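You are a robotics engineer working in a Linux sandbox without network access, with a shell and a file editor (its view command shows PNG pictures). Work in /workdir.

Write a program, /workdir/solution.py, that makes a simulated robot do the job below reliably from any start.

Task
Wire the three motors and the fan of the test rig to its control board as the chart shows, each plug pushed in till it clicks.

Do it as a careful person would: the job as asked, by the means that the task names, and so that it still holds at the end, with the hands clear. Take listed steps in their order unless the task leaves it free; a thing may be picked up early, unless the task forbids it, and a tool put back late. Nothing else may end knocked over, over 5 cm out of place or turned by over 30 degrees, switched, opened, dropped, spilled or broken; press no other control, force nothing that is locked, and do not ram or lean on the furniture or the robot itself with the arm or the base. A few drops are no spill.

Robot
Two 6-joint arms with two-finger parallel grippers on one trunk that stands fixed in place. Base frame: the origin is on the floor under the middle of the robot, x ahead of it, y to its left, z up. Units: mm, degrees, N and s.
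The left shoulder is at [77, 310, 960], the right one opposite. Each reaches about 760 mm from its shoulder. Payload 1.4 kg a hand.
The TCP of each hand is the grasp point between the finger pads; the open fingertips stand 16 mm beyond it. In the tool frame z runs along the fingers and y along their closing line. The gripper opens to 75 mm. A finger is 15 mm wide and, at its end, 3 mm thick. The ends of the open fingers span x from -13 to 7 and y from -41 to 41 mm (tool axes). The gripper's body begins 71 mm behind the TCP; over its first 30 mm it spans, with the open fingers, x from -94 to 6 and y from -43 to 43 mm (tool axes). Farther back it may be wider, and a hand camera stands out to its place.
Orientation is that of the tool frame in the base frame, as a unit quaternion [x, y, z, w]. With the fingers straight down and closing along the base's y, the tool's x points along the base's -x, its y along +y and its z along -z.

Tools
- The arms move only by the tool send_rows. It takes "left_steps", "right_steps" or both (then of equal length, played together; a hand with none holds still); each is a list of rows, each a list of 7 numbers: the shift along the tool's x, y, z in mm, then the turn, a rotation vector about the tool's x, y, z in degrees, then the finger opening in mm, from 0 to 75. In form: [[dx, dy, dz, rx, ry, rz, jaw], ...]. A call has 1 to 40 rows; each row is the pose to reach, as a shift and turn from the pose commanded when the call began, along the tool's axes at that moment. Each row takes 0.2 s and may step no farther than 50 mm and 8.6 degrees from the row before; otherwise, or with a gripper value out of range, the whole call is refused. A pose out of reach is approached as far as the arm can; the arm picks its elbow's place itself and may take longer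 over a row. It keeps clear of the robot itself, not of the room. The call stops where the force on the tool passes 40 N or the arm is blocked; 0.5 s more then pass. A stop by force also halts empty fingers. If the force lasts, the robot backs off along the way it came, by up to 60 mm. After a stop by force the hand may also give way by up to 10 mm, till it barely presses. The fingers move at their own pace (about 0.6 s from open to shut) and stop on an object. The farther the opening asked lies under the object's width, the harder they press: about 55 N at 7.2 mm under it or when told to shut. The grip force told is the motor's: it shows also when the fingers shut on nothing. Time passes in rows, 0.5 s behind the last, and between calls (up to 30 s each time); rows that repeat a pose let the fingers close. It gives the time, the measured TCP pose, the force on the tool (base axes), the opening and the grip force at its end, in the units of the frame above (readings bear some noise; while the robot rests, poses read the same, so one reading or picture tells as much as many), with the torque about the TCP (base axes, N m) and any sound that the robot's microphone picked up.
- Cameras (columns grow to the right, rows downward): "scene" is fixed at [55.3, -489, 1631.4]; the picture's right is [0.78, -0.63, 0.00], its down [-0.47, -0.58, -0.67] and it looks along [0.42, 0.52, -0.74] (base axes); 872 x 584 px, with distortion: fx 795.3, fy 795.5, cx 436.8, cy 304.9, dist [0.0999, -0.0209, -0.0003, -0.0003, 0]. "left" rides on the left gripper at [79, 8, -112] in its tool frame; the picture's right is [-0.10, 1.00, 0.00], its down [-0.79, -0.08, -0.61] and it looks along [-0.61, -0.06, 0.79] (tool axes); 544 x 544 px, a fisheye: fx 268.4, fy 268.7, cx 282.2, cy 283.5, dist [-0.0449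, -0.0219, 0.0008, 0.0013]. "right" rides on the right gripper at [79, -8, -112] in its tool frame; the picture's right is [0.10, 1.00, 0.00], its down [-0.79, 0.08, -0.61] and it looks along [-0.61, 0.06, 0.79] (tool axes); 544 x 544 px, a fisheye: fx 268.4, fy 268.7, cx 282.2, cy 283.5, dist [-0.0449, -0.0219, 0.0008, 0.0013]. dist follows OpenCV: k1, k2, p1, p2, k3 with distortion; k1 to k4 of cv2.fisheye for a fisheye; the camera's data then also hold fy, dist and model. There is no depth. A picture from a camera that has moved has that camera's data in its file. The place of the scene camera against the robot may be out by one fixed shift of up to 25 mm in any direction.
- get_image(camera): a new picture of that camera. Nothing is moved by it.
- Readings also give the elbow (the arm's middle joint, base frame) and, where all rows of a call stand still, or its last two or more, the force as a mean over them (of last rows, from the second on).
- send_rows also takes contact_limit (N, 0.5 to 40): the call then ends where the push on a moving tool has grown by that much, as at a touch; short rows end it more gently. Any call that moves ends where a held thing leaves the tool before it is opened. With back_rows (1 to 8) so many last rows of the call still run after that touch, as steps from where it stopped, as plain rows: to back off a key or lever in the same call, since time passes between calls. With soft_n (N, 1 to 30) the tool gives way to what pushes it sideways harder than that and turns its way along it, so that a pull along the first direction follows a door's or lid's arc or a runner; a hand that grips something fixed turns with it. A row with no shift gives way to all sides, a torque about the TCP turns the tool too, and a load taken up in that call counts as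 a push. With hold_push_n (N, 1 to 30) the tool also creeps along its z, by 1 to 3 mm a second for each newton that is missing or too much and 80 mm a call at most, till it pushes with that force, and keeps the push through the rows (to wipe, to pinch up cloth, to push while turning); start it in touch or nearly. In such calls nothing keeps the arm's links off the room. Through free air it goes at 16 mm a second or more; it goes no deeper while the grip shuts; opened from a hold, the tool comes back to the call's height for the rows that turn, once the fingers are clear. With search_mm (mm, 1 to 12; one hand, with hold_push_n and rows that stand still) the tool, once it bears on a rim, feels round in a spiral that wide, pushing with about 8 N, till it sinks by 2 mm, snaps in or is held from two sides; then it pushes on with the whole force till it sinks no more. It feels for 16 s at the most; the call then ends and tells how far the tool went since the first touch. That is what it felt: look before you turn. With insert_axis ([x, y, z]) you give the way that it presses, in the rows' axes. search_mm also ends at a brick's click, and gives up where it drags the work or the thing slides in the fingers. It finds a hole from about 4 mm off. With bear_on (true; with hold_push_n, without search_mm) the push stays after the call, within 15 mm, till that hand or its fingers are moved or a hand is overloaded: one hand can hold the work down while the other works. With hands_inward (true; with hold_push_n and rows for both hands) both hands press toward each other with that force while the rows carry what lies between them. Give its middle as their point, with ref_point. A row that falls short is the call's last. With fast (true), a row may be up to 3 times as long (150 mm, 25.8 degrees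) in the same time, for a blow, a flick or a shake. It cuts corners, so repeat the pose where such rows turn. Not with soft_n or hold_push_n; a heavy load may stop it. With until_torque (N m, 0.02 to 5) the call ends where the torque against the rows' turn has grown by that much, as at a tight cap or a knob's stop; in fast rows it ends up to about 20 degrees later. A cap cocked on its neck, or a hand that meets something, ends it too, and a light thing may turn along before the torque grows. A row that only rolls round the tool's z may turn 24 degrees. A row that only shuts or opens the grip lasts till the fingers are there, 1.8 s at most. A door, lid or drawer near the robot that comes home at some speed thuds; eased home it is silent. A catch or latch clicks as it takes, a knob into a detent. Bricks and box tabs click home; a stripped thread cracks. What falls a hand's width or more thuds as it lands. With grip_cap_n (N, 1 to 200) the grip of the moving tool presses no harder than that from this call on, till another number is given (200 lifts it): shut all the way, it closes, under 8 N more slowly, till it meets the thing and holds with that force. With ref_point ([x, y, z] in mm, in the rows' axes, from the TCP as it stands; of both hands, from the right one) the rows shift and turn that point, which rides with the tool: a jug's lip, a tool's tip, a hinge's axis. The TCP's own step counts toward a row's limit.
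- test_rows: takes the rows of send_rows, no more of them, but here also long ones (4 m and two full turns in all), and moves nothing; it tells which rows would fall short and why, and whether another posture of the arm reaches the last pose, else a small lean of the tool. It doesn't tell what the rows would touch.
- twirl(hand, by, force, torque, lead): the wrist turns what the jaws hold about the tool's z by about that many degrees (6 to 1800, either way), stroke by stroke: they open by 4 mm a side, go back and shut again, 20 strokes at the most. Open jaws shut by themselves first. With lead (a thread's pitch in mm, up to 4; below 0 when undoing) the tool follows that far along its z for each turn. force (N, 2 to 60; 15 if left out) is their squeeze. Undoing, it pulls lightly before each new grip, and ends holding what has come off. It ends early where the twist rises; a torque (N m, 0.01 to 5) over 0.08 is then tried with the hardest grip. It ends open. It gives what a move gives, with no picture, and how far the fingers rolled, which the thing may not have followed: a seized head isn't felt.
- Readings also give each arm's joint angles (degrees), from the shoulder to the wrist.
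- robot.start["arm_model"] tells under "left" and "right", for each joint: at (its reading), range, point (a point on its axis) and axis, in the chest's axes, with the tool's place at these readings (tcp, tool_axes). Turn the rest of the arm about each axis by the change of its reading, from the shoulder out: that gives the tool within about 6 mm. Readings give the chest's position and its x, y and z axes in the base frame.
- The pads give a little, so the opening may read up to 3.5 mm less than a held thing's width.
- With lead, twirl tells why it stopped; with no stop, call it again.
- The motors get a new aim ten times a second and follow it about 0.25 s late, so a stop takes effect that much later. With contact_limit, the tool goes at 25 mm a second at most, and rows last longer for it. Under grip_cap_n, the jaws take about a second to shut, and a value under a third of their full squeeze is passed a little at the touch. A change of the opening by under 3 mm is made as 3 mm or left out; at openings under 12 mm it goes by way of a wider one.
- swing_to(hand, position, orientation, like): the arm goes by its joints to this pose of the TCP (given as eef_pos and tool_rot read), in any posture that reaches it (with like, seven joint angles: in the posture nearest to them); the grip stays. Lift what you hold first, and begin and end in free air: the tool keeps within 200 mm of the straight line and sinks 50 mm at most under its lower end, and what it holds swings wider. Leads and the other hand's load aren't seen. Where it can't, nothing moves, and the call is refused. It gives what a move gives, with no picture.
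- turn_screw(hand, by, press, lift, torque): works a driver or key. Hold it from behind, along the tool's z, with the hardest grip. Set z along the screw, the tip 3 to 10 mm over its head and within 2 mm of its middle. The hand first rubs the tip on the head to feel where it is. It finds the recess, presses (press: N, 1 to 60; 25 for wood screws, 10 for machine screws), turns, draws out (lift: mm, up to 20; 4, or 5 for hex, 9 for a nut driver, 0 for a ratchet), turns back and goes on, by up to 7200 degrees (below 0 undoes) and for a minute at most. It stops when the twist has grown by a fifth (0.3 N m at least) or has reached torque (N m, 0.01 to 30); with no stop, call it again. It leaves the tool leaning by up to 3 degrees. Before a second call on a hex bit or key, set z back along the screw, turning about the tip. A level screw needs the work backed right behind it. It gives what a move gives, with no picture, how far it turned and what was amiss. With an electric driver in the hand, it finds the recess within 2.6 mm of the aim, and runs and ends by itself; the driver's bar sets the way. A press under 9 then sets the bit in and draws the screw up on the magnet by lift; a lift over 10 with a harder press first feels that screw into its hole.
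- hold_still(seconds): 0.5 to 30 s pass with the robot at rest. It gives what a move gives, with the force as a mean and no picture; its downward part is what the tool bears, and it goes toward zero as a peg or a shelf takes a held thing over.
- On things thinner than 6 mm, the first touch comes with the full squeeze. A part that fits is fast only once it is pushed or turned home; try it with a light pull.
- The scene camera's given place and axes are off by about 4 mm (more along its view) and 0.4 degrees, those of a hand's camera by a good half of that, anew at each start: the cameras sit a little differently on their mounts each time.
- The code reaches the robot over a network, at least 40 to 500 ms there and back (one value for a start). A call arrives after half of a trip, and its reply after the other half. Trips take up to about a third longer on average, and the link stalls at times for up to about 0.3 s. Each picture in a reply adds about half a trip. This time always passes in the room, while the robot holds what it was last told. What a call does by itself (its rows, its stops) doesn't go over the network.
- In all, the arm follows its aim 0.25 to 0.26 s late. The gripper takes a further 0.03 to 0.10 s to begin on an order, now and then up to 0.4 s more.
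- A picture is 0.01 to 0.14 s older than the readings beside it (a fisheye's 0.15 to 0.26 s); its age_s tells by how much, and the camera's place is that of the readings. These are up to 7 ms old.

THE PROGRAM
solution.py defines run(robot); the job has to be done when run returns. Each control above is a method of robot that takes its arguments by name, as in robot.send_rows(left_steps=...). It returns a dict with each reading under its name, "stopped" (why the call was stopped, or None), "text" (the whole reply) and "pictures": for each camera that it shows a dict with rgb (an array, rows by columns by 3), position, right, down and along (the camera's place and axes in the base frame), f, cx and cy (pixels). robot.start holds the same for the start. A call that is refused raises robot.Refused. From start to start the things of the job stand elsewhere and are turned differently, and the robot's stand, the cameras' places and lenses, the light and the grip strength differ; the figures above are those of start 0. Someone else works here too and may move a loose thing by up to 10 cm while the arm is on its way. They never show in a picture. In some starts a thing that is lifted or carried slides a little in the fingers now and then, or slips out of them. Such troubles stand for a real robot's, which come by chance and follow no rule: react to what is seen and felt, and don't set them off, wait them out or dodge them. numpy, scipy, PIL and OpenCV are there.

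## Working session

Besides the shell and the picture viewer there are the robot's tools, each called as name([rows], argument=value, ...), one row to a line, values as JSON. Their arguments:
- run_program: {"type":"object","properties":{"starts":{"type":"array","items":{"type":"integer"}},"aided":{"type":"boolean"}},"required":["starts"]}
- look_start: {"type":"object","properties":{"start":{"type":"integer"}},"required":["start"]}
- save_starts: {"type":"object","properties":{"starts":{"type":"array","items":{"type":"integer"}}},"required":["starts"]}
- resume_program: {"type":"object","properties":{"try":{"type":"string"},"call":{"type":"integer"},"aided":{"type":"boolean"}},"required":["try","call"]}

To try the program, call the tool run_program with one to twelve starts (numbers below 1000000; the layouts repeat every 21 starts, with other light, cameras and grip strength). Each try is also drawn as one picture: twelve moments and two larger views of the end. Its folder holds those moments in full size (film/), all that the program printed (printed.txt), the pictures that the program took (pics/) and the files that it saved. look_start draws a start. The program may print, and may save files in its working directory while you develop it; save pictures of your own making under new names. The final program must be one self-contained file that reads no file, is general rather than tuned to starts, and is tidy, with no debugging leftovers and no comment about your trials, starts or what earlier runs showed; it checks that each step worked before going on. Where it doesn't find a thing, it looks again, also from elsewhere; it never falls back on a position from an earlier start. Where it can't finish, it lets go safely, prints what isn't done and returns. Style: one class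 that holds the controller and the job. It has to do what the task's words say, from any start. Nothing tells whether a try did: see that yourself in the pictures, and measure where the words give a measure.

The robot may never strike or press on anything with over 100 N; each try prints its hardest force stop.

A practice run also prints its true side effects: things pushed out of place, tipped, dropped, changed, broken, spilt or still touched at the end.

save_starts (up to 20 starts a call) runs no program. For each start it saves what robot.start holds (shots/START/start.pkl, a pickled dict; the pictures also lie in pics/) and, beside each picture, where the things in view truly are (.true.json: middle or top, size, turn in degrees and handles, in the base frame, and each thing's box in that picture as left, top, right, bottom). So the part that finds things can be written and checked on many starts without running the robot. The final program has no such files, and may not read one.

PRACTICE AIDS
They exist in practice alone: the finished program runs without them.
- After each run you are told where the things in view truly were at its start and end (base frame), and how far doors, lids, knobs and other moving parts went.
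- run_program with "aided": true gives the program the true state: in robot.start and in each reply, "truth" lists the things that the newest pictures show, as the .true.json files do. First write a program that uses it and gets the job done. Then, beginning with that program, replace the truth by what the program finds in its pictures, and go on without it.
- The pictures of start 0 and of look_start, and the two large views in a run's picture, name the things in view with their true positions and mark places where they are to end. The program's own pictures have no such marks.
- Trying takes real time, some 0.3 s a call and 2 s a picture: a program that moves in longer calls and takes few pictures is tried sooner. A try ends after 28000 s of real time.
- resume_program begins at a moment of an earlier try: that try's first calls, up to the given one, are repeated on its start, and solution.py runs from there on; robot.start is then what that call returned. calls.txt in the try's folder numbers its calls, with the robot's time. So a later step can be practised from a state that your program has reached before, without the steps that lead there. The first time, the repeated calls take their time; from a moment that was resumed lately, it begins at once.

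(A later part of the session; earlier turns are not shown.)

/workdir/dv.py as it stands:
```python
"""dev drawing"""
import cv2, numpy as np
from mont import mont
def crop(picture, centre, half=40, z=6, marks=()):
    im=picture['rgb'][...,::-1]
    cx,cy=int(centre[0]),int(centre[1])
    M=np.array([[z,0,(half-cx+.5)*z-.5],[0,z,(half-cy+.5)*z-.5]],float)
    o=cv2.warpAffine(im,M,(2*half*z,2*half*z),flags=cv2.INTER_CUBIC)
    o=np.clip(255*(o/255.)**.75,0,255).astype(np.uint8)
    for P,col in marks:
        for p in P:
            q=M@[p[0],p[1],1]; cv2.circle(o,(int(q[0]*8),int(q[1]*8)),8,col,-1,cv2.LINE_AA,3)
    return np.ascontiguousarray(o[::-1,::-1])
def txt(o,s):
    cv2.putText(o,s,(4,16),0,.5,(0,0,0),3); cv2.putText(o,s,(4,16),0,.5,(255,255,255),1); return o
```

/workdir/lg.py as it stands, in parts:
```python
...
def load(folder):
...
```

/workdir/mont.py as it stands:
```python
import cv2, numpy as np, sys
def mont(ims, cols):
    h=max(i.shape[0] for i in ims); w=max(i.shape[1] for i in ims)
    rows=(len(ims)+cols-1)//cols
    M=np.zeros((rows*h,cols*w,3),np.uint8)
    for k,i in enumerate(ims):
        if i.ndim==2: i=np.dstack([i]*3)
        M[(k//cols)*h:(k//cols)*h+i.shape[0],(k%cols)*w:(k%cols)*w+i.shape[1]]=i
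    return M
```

```bash
cd /workdir; ls runs | tail -12; ls runs/031_start45; grep -n "" runs/031_start45/trace.txt | sed -n 1,330p | cut -c1-210 | grep -v "look" | head -220
```

```text
030_start37
030_start38
031_start39
031_start40
031_start41
031_start43
031_start44
031_start45
031_start46
031_start47
031_start48
031_start49
calls.txt
film
film.png
log.pkl
pics
printed.txt
solution.py
trace.txt
1:3 0.00 calib left [ 2.   1.8 -1.7  0.   0.2  0.3] 0.97
2:4 0.84 calib right [-0.6 -0.6  0.8  0.  -0.  -0.1] 0.84
3:6 0.96 socket motor X 0.0 -11.3 0.17
4:6 0.96 blob red 501 [21.3 30.2  0.3] 0.73
5:6 0.96 blob red 461 [ 21.4 130.5   0.1] 0.93
6:8 0.92 down 60 0.99 plug [ 21.3 130.1   0.3] err [-0.2  1.2  4.3  0.3  0.2 -0.1]
7:10 0.88 down 28 1.0 plug [ 21.4 130.    0.2] err [0.5 2.  1.3 0.4 0.1 0.1]
8:12 0.89 down 12 1.0 plug [ 21.3 129.9  -0.2] err [ 0.4 -1.3 -1.3 -0.3 -0.1  0.2]
9:14 0.83 down 0 0.98 plug [ 21.5 129.9  -0.2] err [-0.  -1.5 -0.3 -0.2  0.3  0.3]
10:16 0.87 shut 16.1 51.9 [0.1 0.  0.8 0.  0.  0. ]
11:16 0.87 held 16.1 0.1 -0.3 0.96
12:19 0.91 held 16.1 -0.1 0.1 0.81
13:21 0.91 held 16.1 -0.0 -0.0 0.86
14:21 0.91 near 26 [-0.4  1.3  0.9] [-0.1 -0.3 -0. ] [0.1, -0.9, 0.4]
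15:23 0.92 held 16.1 -0.1 0.0 0.93
16:23 0.92 near 16 [-0.5 -0.8 -0.9] [ 0.3  0.2 -0. ] [-0.3, 0.1, -0.9]
17:25 0.92 held 16.1 0.1 -0.0 0.89
18:25 0.92 near 8 [1.5 1.3 1. ] [ 0.6 -0.2  0.1] [0.2, 0.9, -0.4]
19:27 0.92 held 16.1 0.0 -0.1 0.89
20:27 0.92 near 3 [0.  0.4 0.2] [ 0.5 -0.1  0.1] [-0.4, -0.2, -0.6]
21:30 0.92 tip [ 3.3  0.2 -0.5] [ 0.4 -0.9  0.1] [-9.3, 0.5, -1.4] False
22:31 0.92 push 12 1.4 [-10.37, 0.39, 1.49] False
23:32 0.92 push 14 2.6 [-11.91, 1.19, 0.86] False
24:33 !! send_rows None snap
25:33 0.92 push 16 6.1 [-12.83, 1.07, 0.88] True
26:33 0.92 result right 26 16 True
27:36 0.91 tip [ 8.7  0.1 -0.5] [ 0.8 -1.8  0.1] [-0.9, 0.1, 0.2] True
28:40 0.86 socket motor X 1.0 -3.1 0.9
29:42 0.96 socket board X 0.0 -6.0 0.01
30:42 0.96 blob red 464 [ 23.2  27.8 -15.2] 0.94
31:44 0.95 down 60 0.94 plug [ 23.   28.  -14.9] err [-0.  -1.3  1.9  0.3  0.3  0. ]
32:46 0.89 down 28 0.94 plug [ 22.6  27.8 -15.3] err [ 3.1 -1.  -0.   0.1 -0.2  0. ]
33:48 0.85 down 12 0.95 plug [ 22.9  27.5 -15.2] err [-0.4 -1.1 -0.3  0.   0.1 -0.1]
34:50 0.83 down 0 0.91 plug [ 23.4  27.  -16.9] err [-1.6  0.2 -1.6 -0.1  0.2  1.5]
35:52 0.84 shut 16.1 52.1 [1.  0.  1.1 0.  0.  0. ]
36:52 0.84 held 16.1 0.0 0.4 0.79
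37:55 0.90 held 16.1 0.0 -0.0 0.72
38:57 0.87 held 16.1 -0.0 0.2 0.79
39:57 0.87 near 26 [-1.9  4.4 -0.3] [ 0.3 -0.2  0.5] [0.2, -0.7, -0.1]
40:59 0.91 held 16.1 -0.1 0.1 0.75
41:59 0.91 near 16 [-0.1 -0.9 -0.5] [ 0.1 -0.3  0.2] [-1.1, -0.7, 0.5]
42:61 0.92 held 16.1 -0.1 0.1 0.86
43:61 0.92 near 8 [0.5 0.  0.7] [ 0.1 -0.6  0.1] [-0.4, 1.1, -0.2]
44:63 0.92 held 16.1 0.2 0.1 0.61
45:63 0.92 near 3 [-0.8 -1.1  0.2] [ 0.  -0.7  0.1] [-0.1, 0.3, 0.3]
46:66 0.93 tip [ 2.   0.2 -0.3] [ 0.4 -0.8  0.2] [-8.0, 0.7, 1.3] False
47:67 0.93 push 12 1.0 [-9.65, 0.64, -0.28] False
48:68 0.93 push 14 1.6 [-12.36, -0.68, -0.38] False
49:69 0.93 push 16 2.6 [-14.65, 0.09, 0.4] False
50:70 0.93 push 18 3.4 [-14.22, 0.72, 1.56] False
51:71 0.93 push 20 5.2 [-15.8, 1.3, 2.86] False
52:72 !! send_rows None snap
53:72 0.93 push 22 7.5 [-18.24, 1.42, 5.07] True
54:72 0.93 result right 26 22 True
55:75 0.91 tip [ 8.  -0.2 -0.3] [ 0.3 -1.8  0.1] [0.1, 0.3, 0.8] True
56:79 0.93 socket board X 1.0 -2.1 0.89
57:81 0.91 socket motor Y 0.0 -3.2 0.21
58:81 0.91 blob green 598 [ 20.9 285.2  -0. ] 0.93
59:81 0.91 blob green 454 [ 21.  185.5   0.8] 0.65
60:84 0.86 down 60 1.0 plug [ 21.4 284.4  -0.2] err [-6.9  3.4 -3.5  0.3 -0.3 -0. ]
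61:86 0.84 down 28 0.99 plug [ 20.8 284.7  -0.2] err [ 0.1 -2.3  0.8  0.  -0.4 -0.3]
62:88 0.83 down 12 0.85 plug [ 20.6 284.6  -0.3] err [ 2.2 -0.3  1.3  0.  -0.2  0. ]
63:90 0.83 down 0 0.93 plug [ 20.3 284.6  -0.5] err [-0.   0.8  0.4  0.1  0.2  0.3]
64:92 0.83 shut 16.1 52.3 [ 0.5  0.  -0.   0.   0.   0. ]
65:92 0.83 held 16.1 -0.1 -0.2 1.0
66:95 0.89 held 16.1 0.0 -0.2 0.95
67:97 0.85 held 16.1 0.1 -0.2 0.9
68:97 0.85 near 26 [-1.7 -0.4 -1. ] [-0.1  0.1  0.2] [-0.5, 0.6, 0.2]
69:99 0.88 held 16.1 0.0 -0.1 0.8
70:99 0.88 near 16 [-1.6 -0.3  1.2] [-0.1 -0.  -0.1] [0.2, 0.5, -0.3]
71:101 0.90 held 16.1 -0.1 0.0 0.9
72:101 0.90 near 8 [-1.6 -0.3  0.8] [-0.1 -0.  -0.1] [-0.1, 0.4, -1.0]
73:103 0.89 held 16.1 -0.1 -0.1 1.0
74:103 0.89 near 3 [ 0.8  0.2 -0.1] [ 0.  -0.  -0.1] [-0.6, 1.3, -0.7]
75:106 0.91 tip [ 1.2  0.2 -0.2] [ 0.7 -0.4 -0.3] [-9.5, 2.4, 1.4] False
76:107 0.91 push 12 1.4 [-10.92, 1.17, 0.01] False
77:108 0.91 push 14 5.1 [-12.07, 0.6, 2.52] False
78:109 0.91 push 16 5.3 [-13.39, 0.87, 4.48] False
79:110 0.91 push 18 5.9 [-14.66, 0.44, 7.05] False
80:111 0.91 push 20 6.2 [-16.63, 1.43, 7.9] False
81:112 0.91 push 22 6.5 [-19.45, 0.48, 13.89] False
82:113 0.91 push 24 13.3 [-16.25, 0.23, 10.4] False
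83:113 0.91 result left 26 24 False
84:116 0.91 tip [ 3.6  0.2 -0.2] [-0.5 -3.1  1.8] [-1.0, -0.4, 0.9] False
85:120 0.94 brace [-50  94   0] [-50.2  94.6  21.8   0.1  -0.4   0.4]
86:122 0.94 braced [4.3, -1.5, 25.4]
87:124 0.94 push 12 0.6 [-11.61, -0.24, -0.3] False
88:125 0.94 push 14 1.0 [-12.23, -0.03, -0.43] False
89:126 0.94 push 16 1.6 [-14.2, -0.02, 0.39] False
90:127 0.94 push 18 2.4 [-16.48, 0.47, 0.77] False
91:128 0.94 push 20 3.1 [-17.96, 0.56, 1.09] False
92:129 0.94 push 22 4.6 [-19.7, -0.64, 2.21] False
93:130 0.94 push 24 4.5 [-19.48, -0.12, 3.26] False
94:131 0.94 push 26 4.7 [-23.52, 0.91, 9.41] False
95:132 0.94 push 28 4.8 [-24.03, -0.88, 11.38] False
96:133 0.94 push 30 5.0 [-27.56, 0.14, 15.02] False
97:134 0.94 push 32 5.3 [-28.44, -0.28, 16.91] False
98:134 0.94 result left 32 32 False
99:145 0.94 trouble motor Y the plug doesn't click
100:147 0.82 lay 1728 [ 20.3 284.6  -0.5] [ 10 285   0]
101:154 0.88 socket motor Y 1.0 -3.7 0.59
102:156 0.83 socket motor Y 1.0 -3.6 0.71
103:160 0.97 socket board Y 0.0 -2.0 0.0
104:163 0.91 socket board Y 0.0 -2.0 0.0
105:166 0.91 socket board Y 0.0 -2.0 0.0
106:166 0.91 blob green 268 [ 60.6 155.5  -0.5] 0.51
107:168 0.89 down 60 0.75 plug [ 61.5 154.1  -4.3] err [-2.8 -0.8 -9.4 -0.7  1.1  4. ]
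108:170 0.86 down 28 0.53 plug [ 62.3 154.9  -3.3] err [ 1.6 -2.1  0.6 -0.1  0.3 -1.1]
109:172 0.86 down 12 0.42 plug [ 63.4 154.4  -4.7] err [ 1.5 -0.6  1.8  0.1 -0.   0.7]
110:175 0.93 trouble board Y the plug is no longer where it was
111:177 0.97 socket board Y 0.0 -2.0 0.0
112:180 0.91 socket board Y 0.0 -2.1 0.0
113:183 0.91 socket board Y 0.0 -2.0 0.0
114:183 0.91 blob green 243 [ 61.9 155.6  -0.8] 0.45
115:185 0.87 down 60 0.76 plug [ 62.3 154.3  -4.4] err [-2.1 -2.5 -7.5 -0.6  0.9  3.5]
116:187 0.88 down 28 0.58 plug [ 61.7 154.5  -4.7] err [ 0.2 -1.1 -0.6 -0.1  0.5  0.4]
117:189 0.86 down 12 0.46 plug [ 62.5 154.6  -3.9] err [ 0.9  0.   2.5 -0.1  0.3 -0.9]
118:192 0.93 trouble board Y the plug is no longer where it was
119:194 0.96 socket board Y 0.0 -2.0 0.0
120:197 0.91 socket board Y 0.0 -2.1 0.0
121:200 0.92 socket board Y 0.0 -2.0 0.0
122:200 0.92 blob green 254 [ 42.4 162.8 120.6] 0.43
123:202 0.93 trouble board Y the plug is no longer where it was
124:206 0.95 socket board Y 0.0 -2.0 0.0
125:209 0.91 socket board Y 0.0 -2.0 0.0
126:212 0.90 socket board Y 0.0 -1.9 0.0
127:212 0.90 blob green 274 [ 62.  155.6  -0.8] 0.44
128:214 0.86 down 60 0.53 plug [ 61.9 154.3  -5. ] err [-2.6  2.  -8.3 -0.7  1.   4.2]
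129:216 0.88 down 28 0.58 plug [ 62.9 154.5  -3.9] err [-0.3 -0.5  0.7 -0.   0.3 -1. ]
130:218 0.86 down 12 0.52 plug [ 61.6 154.4  -4. ] err [ 0.3 -1.4  1.1  0.   0.2 -0.4]
131:220 0.76 down 0 0.4 plug [ 63.  153.7  -6.2] err [ 0.4  0.8 -0.9 -0.   0.2  2.1]
132:223 0.95 trouble board Y the plug is no longer where it was
133:225 0.97 socket board Y 0.0 -2.0 0.0
134:228 0.91 socket board Y 0.0 -2.0 0.0
135:231 0.92 socket board Y 0.0 -9.9 0.01
136:231 0.92 blob green 289 [ 61.6 155.4  -1. ] 0.51
137:233 0.87 down 60 0.7 plug [ 61.7 154.3  -3.9] err [-2.5 -4.2 -2.6 -0.5  1.3  2.7]
138:235 0.88 down 28 0.55 plug [ 62.4 154.5  -4.1] err [ 1.2 -0.2 -2.   0.   0.2  0.2]
139:237 0.86 down 12 0.48 plug [ 62.8 154.5  -4.3] err [ 0.3  1.7  5.6 -0.  -0.2  0.3]
140:240 0.93 trouble board Y the plug is no longer where it was
141:242 0.97 socket board Y 0.0 -1.9 0.0
142:245 0.90 socket board Y 0.0 -2.0 0.0
143:248 0.91 socket board Y 0.0 -2.0 0.0
144:248 0.91 blob green 235 [ 40.7 158.5 144.1] 0.32
145:250 0.78 socket board Y 0.0 -2.0 0.0
146:253 0.78 socket board Y 0.0 -2.0 0.0
147:256 0.85 socket board Y 0.0 -2.0 0.0
148:256 0.85 trouble board Y no loose green plug is in sight
149:260 0.97 socket board Y 0.0 -2.0 0.0
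150:263 0.91 socket board Y 0.0 -1.8 0.0
151:266 0.91 socket board Y 0.0 -2.0 0.0
152:266 0.91 blob green 224 [ 60.1 155.4  -0.8] 0.42
153:268 0.89 down 60 0.45 plug [ 61.7 154.6  -3.4] err [-3.1 -4.1 -8.4 -0.8  0.9  2.4]
154:270 0.94 trouble board Y the plug is no longer where it was
155:272 0.96 socket board Y 0.0 -2.0 0.0
156:275 0.90 socket board Y 0.0 -2.0 0.0
157:278 0.92 socket board Y 0.0 -1.9 0.0
158:278 0.92 blob green 218 [ 42.1 159.8 137. ] 0.28
159:280 0.78 socket board Y 0.0 -2.1 0.0
160:283 0.78 socket board Y 0.0 -2.0 0.0
161:286 0.86 socket board Y 0.0 -2.0 0.0
162:286 0.86 blob green 160 [ 40.9 159.1 143.8] 0.36
163:286 0.86 trouble board Y no loose green plug is in sight
164:289 0.94 socket board Z 0.0 -2.0 0.0
165:289 0.94 blob blue 422 [  22.2 -125.9    0.4] 0.93
166:289 0.94 blob blue 472 [ 22.4 -25.6  -0.3] 0.69
167:291 0.89 down 60 1.0 plug [ 22.6 -25.6  -0.3] err [-3.7 -0.4 -2.1 -0.1  0.5 -0.2]
168:293 0.81 down 28 0.95 plug [ 21.7 -25.6  -0.4] err [ 3.7  0.4  3.1 -0.  -0.5  0.3]
169:295 0.82 down 12 0.98 plug [ 22.6 -25.7  -1. ] err [-1.2 -0.9  1.4  0.   0.3  0.8]
170:297 0.78 down 0 0.87 plug [ 23.  -25.7  -0.5] err [-0.3  0.  -1.   0.1  0.4 -0.7]
171:299 0.81 shut 16.1 51.8 [0.3 0.  0.8 0.  0.  0. ]
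172:299 0.81 held 16.1 -0.2 -0.2 0.79
173:302 0.88 held 16.1 0.2 -0.2 0.79
174:304 0.83 held 16.1 0.0 0.1 0.93
175:304 0.83 near 26 [-0.  -0.4  0.5] [-0.1 -0.1 -0.3] [-0.5, 0.4, 0.8]
176:306 0.87 held 16.1 0.2 0.0 0.89
177:306 0.87 near 16 [-1.2  1.4  0.7] [-0.2 -0.3  0.1] [-0.7, -0.2, -0.3]
178:308 0.91 held 16.1 -0.1 0.0 0.86
179:308 0.91 near 8 [-0.1  0.4 -0.7] [-0.2 -0.6  0.1] [-0.1, -1.0, -0.1]
180:310 0.91 held 16.1 0.3 0.0 0.83
181:310 0.91 near 3 [-1.2  1.2 -0.6] [-0.2 -0.7  0.1] [-0.5, -0.5, 0.4]
182:313 0.91 tip [ 2.7 -0.1 -1. ] [ 0.4 -1.4  0.3] [-6.7, -0.2, -4.3] False
183:315 0.91 tip [ 2.7 -0.1 -1.1] [ 0.5 -1.1  0.6] [-0.9, -0.9, 2.7] False
184:319 0.87 brace [ 11 173   0] [ 12.7 170.   22.1  -0.3  -0.4  -0.7]
185:321 0.87 braced [1.7, 0.6, 15.5]
186:323 0.87 push 12 1.2 [-9.78, -1.2, -2.47] False
187:324 0.87 push 14 2.2 [-11.0, -1.06, -2.21] False
188:325 0.87 push 16 3.3 [-11.33, -1.53, -2.74] False
189:326 0.87 push 18 3.6 [-15.09, -2.04, -1.15] False
190:327 0.87 push 20 5.5 [-11.87, -0.22, -8.34] False
191:328 !! send_rows None snap
192:328 0.87 push 22 8.7 [-15.09, -1.95, -4.11] True
193:328 0.87 result right 32 22 True
194:338 0.93 socket board Z 1.0 -3.1 0.95
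195:340 0.92 socket motor Z 0.0 -3.4 0.33
196:340 0.92 blob blue 445 [  25.5 -129.    -9.8] 0.66
197:342 0.88 down 60 0.95 plug [  25.  -129.2  -10.8] err [0.3 0.7 2.  0.3 0.3 1.2]
198:344 0.84 down 28 1.0 plug [  24.9 -129.2  -10.5] err [ 0.   0.8  1.1  0.  -0.2 -0.4]
199:346 0.84 down 12 1.0 plug [  24.6 -129.1  -10.9] err [ 1.2  1.1 -0.9 -0.2  0.   0.5]
200:348 0.81 down 0 1.0 plug [  24.3 -129.   -11.7] err [-0.4 -0.6 -0.1 -0.2  0.1  0.6]
201:350 0.85 shut 16.1 52.0 [-0.1  0.   0.1  0.   0.   0. ]
202:350 0.85 held 16.1 -0.2 0.5 0.89
203:353 0.84 held 16.1 -0.2 -0.2 0.76
204:355 0.85 held 16.1 -0.2 -0.1 0.89
205:355 0.85 near 26 [ 1.7  1.4 -1. ] [0.2 0.1 0.3] [-1.1, 0.7, 0.7]
206:357 0.85 held 16.1 -0.2 0.0 0.93
207:357 0.85 near 16 [ 0.3 -0.4  0.4] [ 0.  -0.4  0.2] [-2.3, -0.4, 0.4]
208:359 0.83 held 16.1 -0.0 -0.2 0.9
209:359 0.83 near 8 [ 0.6 -0.1 -0.2] [-0.1 -0.6  0. ] [0.4, 0.8, 0.3]
210:361 0.84 held 16.1 0.0 -0.1 0.65
211:361 0.84 near 3 [ 0.6 -0.9  0.8] [-0.1 -0.5  0. ] [-0.1, -0.1, 0.8]
212:364 0.85 tip [ 1.5 -0.1  0.3] [ 0.4 -1.   0.1] [-7.3, -0.9, 0.1] False
213:367 0.85 tip [ 1.5 -0.1  0.3] [ 0.6 -0.6 -0.1] [0.0, -0.5, 0.0] False
214:371 0.88 brace [-20   1   0] [-17.9   0.4  20.3  -0.2   0.   -0.3]
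215:373 0.88 braced [5.6, -0.2, 27.4]
216:375 0.88 push 12 1.3 [-9.36, -1.42, -1.88] False
217:376 0.88 push 14 2.4 [-10.96, -1.55, -1.34] False
218:377 !! send_rows None snap
219:377 0.88 push 16 6.4 [-12.14, -1.33, -1.91] True
220:377 0.88 result right 32 16 True
```

```bash
cd /workdir; cat lg.py v5.py v6.py; ls runs/031_start45/pics | sed -n 40,75p; python - <<'E'
import pickle, numpy as np
np.set_printoptions(suppress=True, precision=1, linewidth=220)
d=pickle.load(open('runs/031_start45/log.pkl','rb'))
for n,k,kw,r in d['replies']:
    if 103<=n<=156:
        print(n,k,list(kw)[0][:5], len(list(kw.values())[0]) if k=='send_rows' else '', r.get('time_s'), r['left_eef_pos'], r['left_contact_force'], r['left_finger_gap'], '|', r['right_eef_pos'], r['right_contact_force'], r.get('stopped'), r.get('heard'))
E
```

```text
import pickle, numpy as np, cv2, glob
exec(open('/workdir/core.py').read())
from dv import crop, txt
from mont import mont
np.set_printoptions(suppress=True, linewidth=200, precision=1)
def six(p): return np.r_[p[:3, 3], turn_of(p)]
def load(folder):
    L = pickle.load(open('/workdir/runs/%s/log.pkl' % folder, 'rb'))
    looks = {e['n']: e for e in L['log']}
    gets = [n for n, k, kw, r in L['replies'] if k == 'get_image']
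    files = sorted((f for f in glob.glob('/workdir/runs/%s/pics/*.png' % folder) if not f.split('/')[-1].startswith('000')), key=lambda f: int(f.split('/')[-1].split('_')[0]))
    files = files[-len(gets):]
    for e in looks.values():
        e['file'] = files[gets.index(e['n'])] if e['n'] in gets and gets.index(e['n']) < len(files) else None
    return looks, L['replies']
def pic(e):
    p = dict(e['picture']); p['rgb'] = cv2.imread(e['file'])[..., ::-1].copy(); return p
from lg import *
import sys
ims=[]
for a in sys.argv[1:]:
    folder, at, ns = a.split(':'); looks, replies = load(folder); at=[float(x) for x in at.split(',')]
    for n in map(int, ns.split(',')):
        n = min(k for k in looks if k >= n and looks[k]["seen"] is not None); e = looks[n]; p = pic(e)
        ims.append(txt(crop(p, project(p, apply(e['seen'], at)), 60, 3), '%s %d' % (folder[-2:], n)))
cv2.imwrite('view/a.png', mont(ims, 4))
from lg import *
import sys
ims=[]
for a in sys.argv[1:]:
    folder, ns = a.split(':'); looks, replies = load(folder)
    for n in map(int, ns.split(',')):
        n = min(k for k in looks if k >= n); e = looks[n]; p = pic(e)
        held = e['held'] if e['held'] is not None else inverse(grip_for(e['colour'], 0))
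        seen = inverse(e['mount']) @ held
        part = in_sight(plug_model(e['colour']), p, seen, free_mask(p, [], 2))
        nose = project(p, apply(seen, [(NOSE, -6, 3), (NOSE, 6, 3), (NOSE,0,3)]))
        ims.append(txt(crop(p, project(p, apply(seen, (-8, 0, 0))), 45, 4, [(part['pixel'][::3], (255, 255, 255)), (nose, (0, 255, 255))]), '%s %d' % (folder[-2:], n)))
cv2.imwrite('view/a.png', mont(ims, 4))
051_right.png
053_right.json
053_right.png
056_right.json
056_right.png
058_right.json
058_right.png
060_right.json
060_right.png
063_right.json
063_right.png
066_right.json
066_right.png
068_right.json
068_right.png
071_right.json
071_right.png
073_right.json
073_right.png
075_right.json
075_right.png
079_right.json
079_right.png
092_right.json
092_right.png
097_right.json
097_right.png
099_right.json
099_right.png
1000_right.json
1000_right.png
1004_right.json
1004_right.png
1006_right.json
1006_right.png
1008_right.jsonTraceback (most recent call last):
  File "<stdin>", line 6, in <module>
KeyError: 'left_eef_pos'
```

View /workdir/runs/031_start45/film.png

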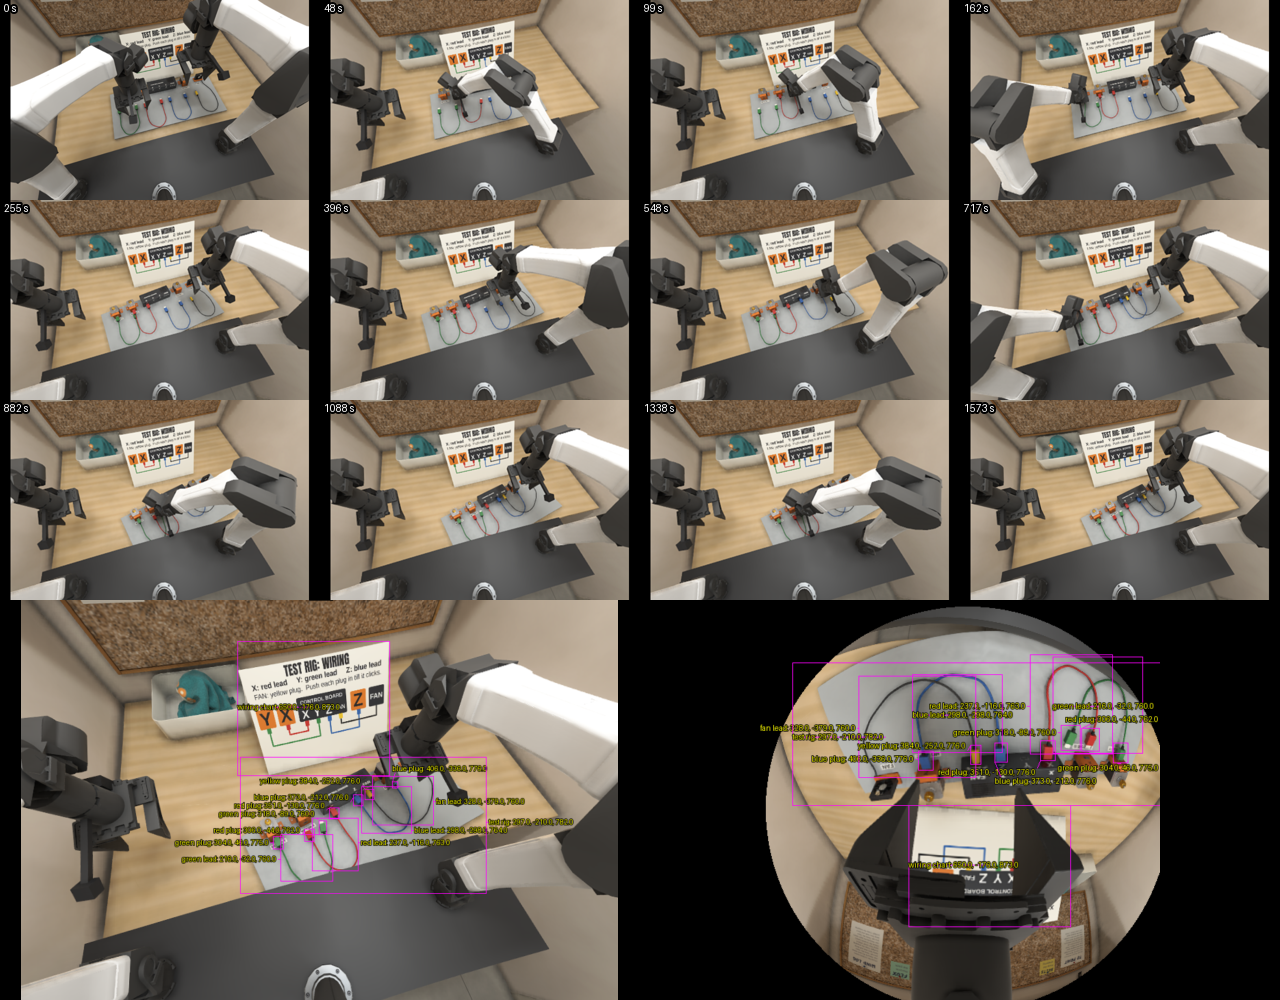

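```bash
cd /workdir; python - <<'E'
import pickle, numpy as np
np.set_printoptions(suppress=True, precision=1, linewidth=220)
d=pickle.load(open('runs/031_start45/log.pkl','rb'))
for n,k,kw,r in d['replies']:
    if 103<=n<=156:
        print(n,k,list(kw)[0][:5], len(list(kw.values())[0]) if k=='send_rows' else '', r.get('time_s'), r.get('left_eef_pos'), r.get('left_contact_force'), r.get('left_finger_gap'), '|', r.get('right_eef_pos'), r.get('right_contact_force'), r.get('stopped'), r.get('heard'))
E
sed -n 220,420p runs/031_start45/trace.txt | grep -v "socket\|held\|down " | cut -c1-150 | head -120
```

```text
103 get_image camer  None None None None | None None None None
104 send_rows left_ 2 139.6 [439.3, 105.1, 789.1] [-1.2, 0.6, 0.5] 16.1 | [299.0, -282.9, 956.0] [0.4, 0.5, 0.1] None None
105 send_rows left_ 19 144.1 [444.0, 105.8, 789.8] [-9.5, 2.4, 1.4] 16.1 | [299.0, -282.9, 956.0] [0.4, 0.9, 0.0] None None
106 get_image camer  None None None None | None None None None
107 send_rows left_ 11 147.3 [445.4, 106.1, 789.9] [-10.2, 1.2, -0.3] 16.1 | [299.0, -282.9, 956.0] [-0.3, 0.3, 0.5] None None
108 send_rows left_ 11 150.2 [449.1, 106.0, 789.6] [-11.7, -0.7, 2.9] 16.1 | [299.0, -282.9, 956.0] [0.5, 0.2, 0.9] None None
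109 send_rows left_ 11 153.1 [449.2, 106.1, 789.1] [-13.7, 1.0, 6.3] 16.1 | [299.0, -282.9, 956.0] [0.5, 0.2, -0.5] None None
110 send_rows left_ 11 156.1 [449.8, 106.3, 788.7] [-14.4, 1.0, 7.1] 16.1 | [299.0, -282.9, 956.0] [0.5, -0.5, -0.9] None None
111 send_rows left_ 11 159.0 [450.0, 106.5, 788.6] [-16.5, 0.7, 8.5] 16.1 | [299.0, -282.9, 956.0] [-0.9, -0.6, 0.0] None None
112 send_rows left_ 11 161.9 [450.2, 106.8, 788.2] [-19.4, -0.4, 14.7] 16.1 | [299.0, -282.9, 956.0] [0.1, 0.3, -0.4] None None
113 send_rows left_ 11 164.9 [457.1, 106.2, 787.3] [-16.1, -1.3, 10.8] 16.1 | [299.0, -282.9, 956.0] [0.9, 0.9, -0.3] None None
114 send_rows left_ 5 166.6 [454.3, 104.4, 787.4] [-0.4, 0.1, 0.3] 16.1 | [299.0, -282.9, 956.0] [0.3, -0.3, -0.1] None None
115 send_rows left_ 1 167.5 [454.1, 104.0, 787.4] [-1.0, -0.4, 0.9] 16.1 | [299.0, -282.9, 956.0] [-0.1, 0.0, -0.5] None None
116 get_image camer  None None None None | None None None None
117 send_rows right 10 170.6 [454.1, 104.1, 787.3] [-0.8, -0.4, 0.6] 16.1 | [333.4, -48.4, 887.7] [-0.6, 0.1, -0.6] None None
118 get_image camer  None None None None | None None None None
119 send_rows right 5 172.6 [454.1, 104.1, 787.3] [-0.9, -0.8, 1.5] 16.1 | [340.8, -43.7, 792.9] [-0.1, -1.1, -0.6] None None
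120 get_image camer  None None None None | None None None None
121 send_rows right 6 175.0 [454.1, 104.1, 787.3] [0.1, -0.7, -2.4] 16.1 | [343.0, -45.6, 771.2] [-1.6, -1.6, 6.8] None None
122 send_rows right 9 177.5 [454.1, 104.0, 787.3] [1.4, 1.2, -2.6] 16.1 | [333.0, -50.3, 763.1] [4.3, -1.5, 25.4] None None
123 send_rows left_ 19 182.0 [457.1, 105.1, 788.5] [-9.1, 0.0, 2.5] 16.1 | [333.3, -50.3, 763.0] [4.6, -0.6, 24.3] None None
124 send_rows left_ 11 184.9 [457.6, 105.4, 788.6] [-10.4, -0.3, 1.3] 16.1 | [333.3, -50.3, 763.0] [3.3, -0.4, 26.7] None None
125 send_rows left_ 11 187.8 [458.0, 105.4, 788.6] [-12.6, 0.2, -0.3] 16.1 | [333.3, -50.3, 763.0] [3.7, -0.1, 26.3] None None
126 send_rows left_ 11 190.7 [458.5, 105.7, 788.9] [-13.6, 0.1, 0.9] 16.1 | [333.3, -50.3, 763.0] [3.1, -0.3, 26.2] None None
127 send_rows left_ 11 193.7 [459.3, 105.7, 789.2] [-15.6, 1.4, 2.7] 16.1 | [333.4, -50.3, 763.0] [3.1, -0.2, 26.0] None None
128 send_rows left_ 11 196.6 [459.8, 105.9, 789.7] [-17.9, -0.1, 0.2] 16.1 | [333.4, -50.3, 763.0] [3.3, 0.1, 25.5] None None
129 send_rows left_ 11 199.5 [461.5, 106.1, 789.5] [-18.2, -1.0, 1.9] 16.1 | [333.5, -50.3, 762.9] [3.6, -0.3, 26.4] None None
130 send_rows left_ 11 202.4 [461.4, 106.2, 789.2] [-17.9, -0.4, 3.3] 16.1 | [333.5, -50.3, 762.9] [3.2, -1.2, 27.6] None None
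131 send_rows left_ 11 205.3 [461.6, 106.6, 788.6] [-22.6, 0.1, 9.2] 16.1 | [333.6, -50.3, 762.9] [3.3, -0.2, 26.8] None None
132 send_rows left_ 11 208.2 [461.5, 107.0, 788.3] [-22.7, -1.0, 10.3] 16.1 | [333.6, -50.2, 762.9] [4.0, 0.1, 26.3] None None
133 send_rows left_ 11 211.1 [461.7, 107.0, 787.8] [-25.8, -0.3, 14.2] 16.1 | [333.7, -50.2, 762.8] [3.0, -0.2, 26.3] None None
134 send_rows left_ 11 214.0 [461.8, 107.4, 787.5] [-28.4, 0.2, 18.4] 16.1 | [333.8, -50.2, 762.8] [3.4, -2.3, 27.3] None None
135 send_rows left_ 10 216.7 [457.2, 104.5, 787.0] [-3.4, -0.3, 4.1] 16.1 | [333.3, -50.2, 763.1] [3.8, 0.3, 26.9] None None
136 send_rows left_ 1 217.6 [456.5, 103.0, 787.1] [1.2, 0.6, -1.2] 16.1 | [333.2, -50.3, 763.2] [3.8, -0.6, 26.1] None None
137 send_rows left_ 7 219.7 [454.3, 101.4, 786.6] [8.4, -2.3, -4.1] 16.1 | [333.1, -50.2, 763.2] [5.0, 0.5, 25.4] None None
138 send_rows left_ 7 221.8 [445.4, 101.5, 786.3] [15.1, -2.8, -9.7] 16.1 | [327.7, -50.6, 763.7] [5.0, -1.2, 26.0] None None
139 send_rows left_ 7 223.9 [423.4, 104.0, 786.2] [11.4, 0.1, -4.7] 16.1 | [313.5, -53.0, 764.0] [0.5, -2.0, 31.3] None None
140 send_rows left_ 3 225.2 [425.5, 106.2, 786.4] [-0.8, 0.2, 0.6] 16.1 | [313.7, -53.0, 763.9] [2.6, -0.6, 29.6] None None
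141 send_rows left_ 1 226.1 [426.2, 107.5, 786.3] [-1.3, 0.5, 1.3] 16.1 | [313.7, -53.0, 763.9] [2.7, -1.2, 28.9] None None
142 send_rows right 11 229.0 [426.1, 107.5, 786.3] [-4.1, 1.0, 6.4] 16.1 | [323.7, -48.8, 771.7] [-1.3, -1.5, 1.2] None None
143 send_rows right 2 230.1 [426.1, 107.5, 786.3] [-4.0, 1.2, 5.3] 16.1 | [333.2, -46.0, 775.2] [-0.7, -1.2, 0.6] None None
144 send_rows right 4 231.6 [425.8, 107.0, 786.5] [-1.0, 0.3, 1.8] 16.1 | [334.4, -47.8, 883.8] [-0.9, -1.1, -0.3] None None
145 send_rows right 10 234.3 [425.8, 107.0, 786.5] [-2.1, 0.6, 1.3] 16.1 | [296.4, -280.0, 961.5] [0.5, 0.1, -0.4] None None
146 send_rows left_ 2 235.4 [402.2, 114.2, 792.0] [3.9, -0.1, -14.0] 16.1 | [296.4, -280.0, 961.4] [0.2, -0.6, -0.2] None None
147 get_image camer  None None None None | None None None None
148 send_rows left_ 6 239.2 [338.1, 153.4, 815.2] [2.1, -4.2, -18.1] 16.3 | [296.4, -280.0, 961.4] [-0.8, 0.0, -0.7] None None
149 send_rows left_ 8 241.5 [338.0, 156.1, 791.4] [-9.4, 0.2, 3.1] 16.1 | [296.4, -280.0, 961.4] [0.3, -0.3, -0.2] None None
150 send_rows left_ 2 242.6 [337.7, 156.1, 792.6] [2.2, -2.7, -18.1] 16.1 | [296.4, -280.0, 961.4] [-0.3, 0.2, 0.0] None None
151 send_rows left_ 3 243.9 [360.6, 146.1, 819.2] [0.4, -0.2, -1.0] 26.2 | [296.4, -280.0, 961.4] [-0.2, -0.3, -0.6] None None
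152 send_rows left_ 3 245.2 [356.8, 146.1, 872.0] [0.3, -0.1, 0.5] 26.2 | [296.4, -280.0, 961.4] [-0.2, 0.0, 0.2] None None
153 send_rows left_ 8 247.5 [350.3, 0.4, 911.0] [0.8, -0.3, 0.1] 74.8 | [296.4, -279.9, 961.4] [-0.1, -0.8, -0.7] None None
154 get_image camer  None None None None | None None None None
155 send_rows left_ 8 251.8 [321.0, 146.3, 865.8] [-0.3, 0.9, -0.7] 74.8 | [296.4, -280.0, 961.4] [1.0, -0.8, -0.1] None None
156 get_image camer  None None None None | None None None None
377 0.88 result right 32 16 True
389 0.94 blob yellow 402 [  22.1 -199.9    0.5] 0.91
399 0.74 shut 12.2 52.1 [2.1 0.  1.  0.  0.  0. ]
404 0.80 near 26 [0.  1.3 2.1] [ 0.1 -0.2  0. ] [0.0, 0.0, 0.3]
406 0.78 near 16 [-3.6 -0.2 -2.8] [-0.3 -0.1 -0. ] [-0.6, -0.5, 0.9]
408 0.80 near 8 [-0.5  0.5 -0.1] [-0.2 -0.6 -0.1] [0.3, 0.2, -0.9]
410 0.81 near 3 [ 0.3  0.7 -0.2] [-0.2 -0.8 -0.1] [-0.2, -1.0, -0.4]
413 0.82 tip [ 3.  -0.1 -0.3] [-0.2 -1.1  0.1] [-6.8, 1.1, -2.5] False
416 0.83 tip [ 2.9 -0.1 -0.2] [-0.2 -0.5 -0. ] [1.5, 0.5, -1.8] False
420 0.87 brace [-5 88  0] [-5.3 88.9 20.2  0.   0.2  0.1]
422 0.87 braced [2.8, 2.1, 23.8]
424 0.87 push 12 1.3 [-9.16, -1.41, -0.42] False
425 !! send_rows None snap
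425 0.87 push 14 5.1 [-10.99, -0.99, -2.74] True
425 0.87 result right 32 14 True
471 0.82 shut 16.1 51.8 [-0.9  0.   1.   0.   0.   0. ]
473 0.83 tip [ 6.2  0.1 -0.8] [-0.2 -0.5 -0.2] [-9.0, 0.2, 0.0] False
476 0.82 tip [ 6.2  0.1 -0.8] [-0.1 -0.8 -0.5] [-1.5, 0.6, 2.4] False
480 1.00 brace [-4 94  0] [-3.3 90.6 19.   0.2 -0.7  0.2]
482 1.00 braced [3.8, 0.5, 13.9]
484 1.00 push 12 0.6 [-10.8, -1.85, 1.66] False
485 1.00 push 14 1.1 [-11.27, -0.7, -1.9] False
486 !! send_rows None snap
486 1.00 push 16 2.3 [-13.5, -1.13, 0.28] True
486 1.00 result left 32 16 True
506 0.89 blob green 232 [ 60.1 155.6  -0.9] 0.48
515 0.94 trouble board Y the plug is no longer where it was
525 0.88 blob green 258 [ 60.9 155.5  -0.8] 0.55
535 0.85 shut 16.3 52.0 [-0.8  0.  -0.9  0.   0.   0. ]
538 0.32 LOST rig
538 0.32 trouble board Y the rig isn't in sight
539 !! send_rows None pop
541 0.87 lay 5273 [ 62.2 154.5  -3.2] [ 15 135   0]
546 !! send_rows None thud
549 0.93 blob green 543 [ 58.8 109.9 -15. ] 0.92
563 0.93 blob green 570 [ 59.  109.8 -15.6] 0.93
565 0.91 blob green 442 [ 58.9 109.2 -16.1] 0.97
565 0.91 RAISED [ 58.8 109.9 -15. ] [ 47.  112.7   6.8 -15.8]
577 0.86 trouble board Y the fingers don't get round the plug
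581 0.95 blob green 539 [ 58.8 109.9 -15.6] 0.92
595 0.94 blob green 555 [ 59.  109.8 -15.2] 0.92
597 0.90 blob green 473 [ 59.1 109.3 -15.3] 0.88
597 0.90 RAISED [ 58.8 109.9 -15.6] [ 47.1 112.7   6.7 -15.2]
609 0.85 trouble board Y the fingers don't get round the plug
613 0.96 blob green 569 [ 58.8 109.8 -15.5] 0.88
627 0.93 blob green 555 [ 59.  109.6 -16.2] 0.94
629 0.91 blob green 450 [ 58.9 109.2 -16.2] 0.96
629 0.91 RAISED [ 58.8 109.8 -15.5] [ 47.1 112.7   6.7 -16.2]
641 0.84 trouble board Y the fingers don't get round the plug
645 0.95 blob green 554 [ 58.8 109.9 -15.4] 0.87
659 0.96 blob green 557 [ 58.9 109.6 -16.2] 0.92
661 0.89 blob green 452 [ 58.9 109.4 -15.8] 0.95
661 0.89 RAISED [ 58.8 109.9 -15.4] [ 47.2 112.8   6.5 -16. ]
673 0.84 trouble board Y the fingers don't get round the plug
677 0.95 blob green 560 [ 58.8 109.8 -15.6] 0.89
691 0.94 blob green 574 [ 59.1 109.7 -15.7] 0.89
693 0.90 blob green 452 [ 58.9 109.3 -15.7] 0.89
693 0.90 RAISED [ 58.8 109.8 -15.6] [ 47.2 112.7   6.7 -15.7]
705 0.84 trouble board Y the fingers don't get round the plug
709 0.96 blob green 557 [ 58.9 109.8 -15.2] 0.89
723 0.94 blob green 567 [ 59.  109.6 -16.3] 0.91
725 0.90 blob green 440 [ 58.9 109.3 -15.9] 0.9
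725 0.90 RAISED [ 58.9 109.8 -15.2] [ 47.2 112.7   6.6 -16.1]
737 0.83 trouble board Y the fingers don't get round the plug
763 0.84 blob red 413 [ 61.8 158.3  -1.9] 0.74
777 0.92 blob red 508 [ 59.9 158.   -5. ] 0.78
781 0.88 blob red 452 [ 59.8 157.5   1.3] 0.83
781 0.88 RAISED [ 61.8 158.3  -1.9] [ 46.6 158.1   8.1  -1.9]
795 0.86 trouble motor X the fingers don't get round the plug
799 0.85 blob red 418 [ 61.4 158.2  -1.4] 0.8
813 0.91 blob red 496 [ 59.9 157.9  -5.3] 0.74
817 0.87 blob red 472 [ 59.9 157.4   0.8] 0.84
817 0.87 RAISED [ 61.4 158.2  -1.4] [ 46.7 158.1   8.1  -2.2]
831 0.87 trouble motor X the fingers don't get round the plug
835 0.85 blob red 415 [ 61.2 157.9  -2.5] 0.8
849 0.91 blob red 507 [ 60.2 157.4  -8.1] 0.87
853 0.86 blob red 475 [ 59.8 157.6   1.5] 0.77
853 0.86 RAISED [ 61.2 157.9  -2.5] [ 46.8 158.1   8.1  -3.3]
867 0.88 trouble motor X the fingers don't get round the plug
871 0.86 blob red 433 [ 61.2 157.8  -3. ] 0.8
885 0.90 blob red 506 [ 59.9 158.2  -4.5] 0.83
```

```bash
cd /workdir; python v5.py 031_start45:83,245,22:103,106,116,144,146,154,156 031_start45:60,155,8:160,166,168,172,200; echo ok
```

```text
ok
```

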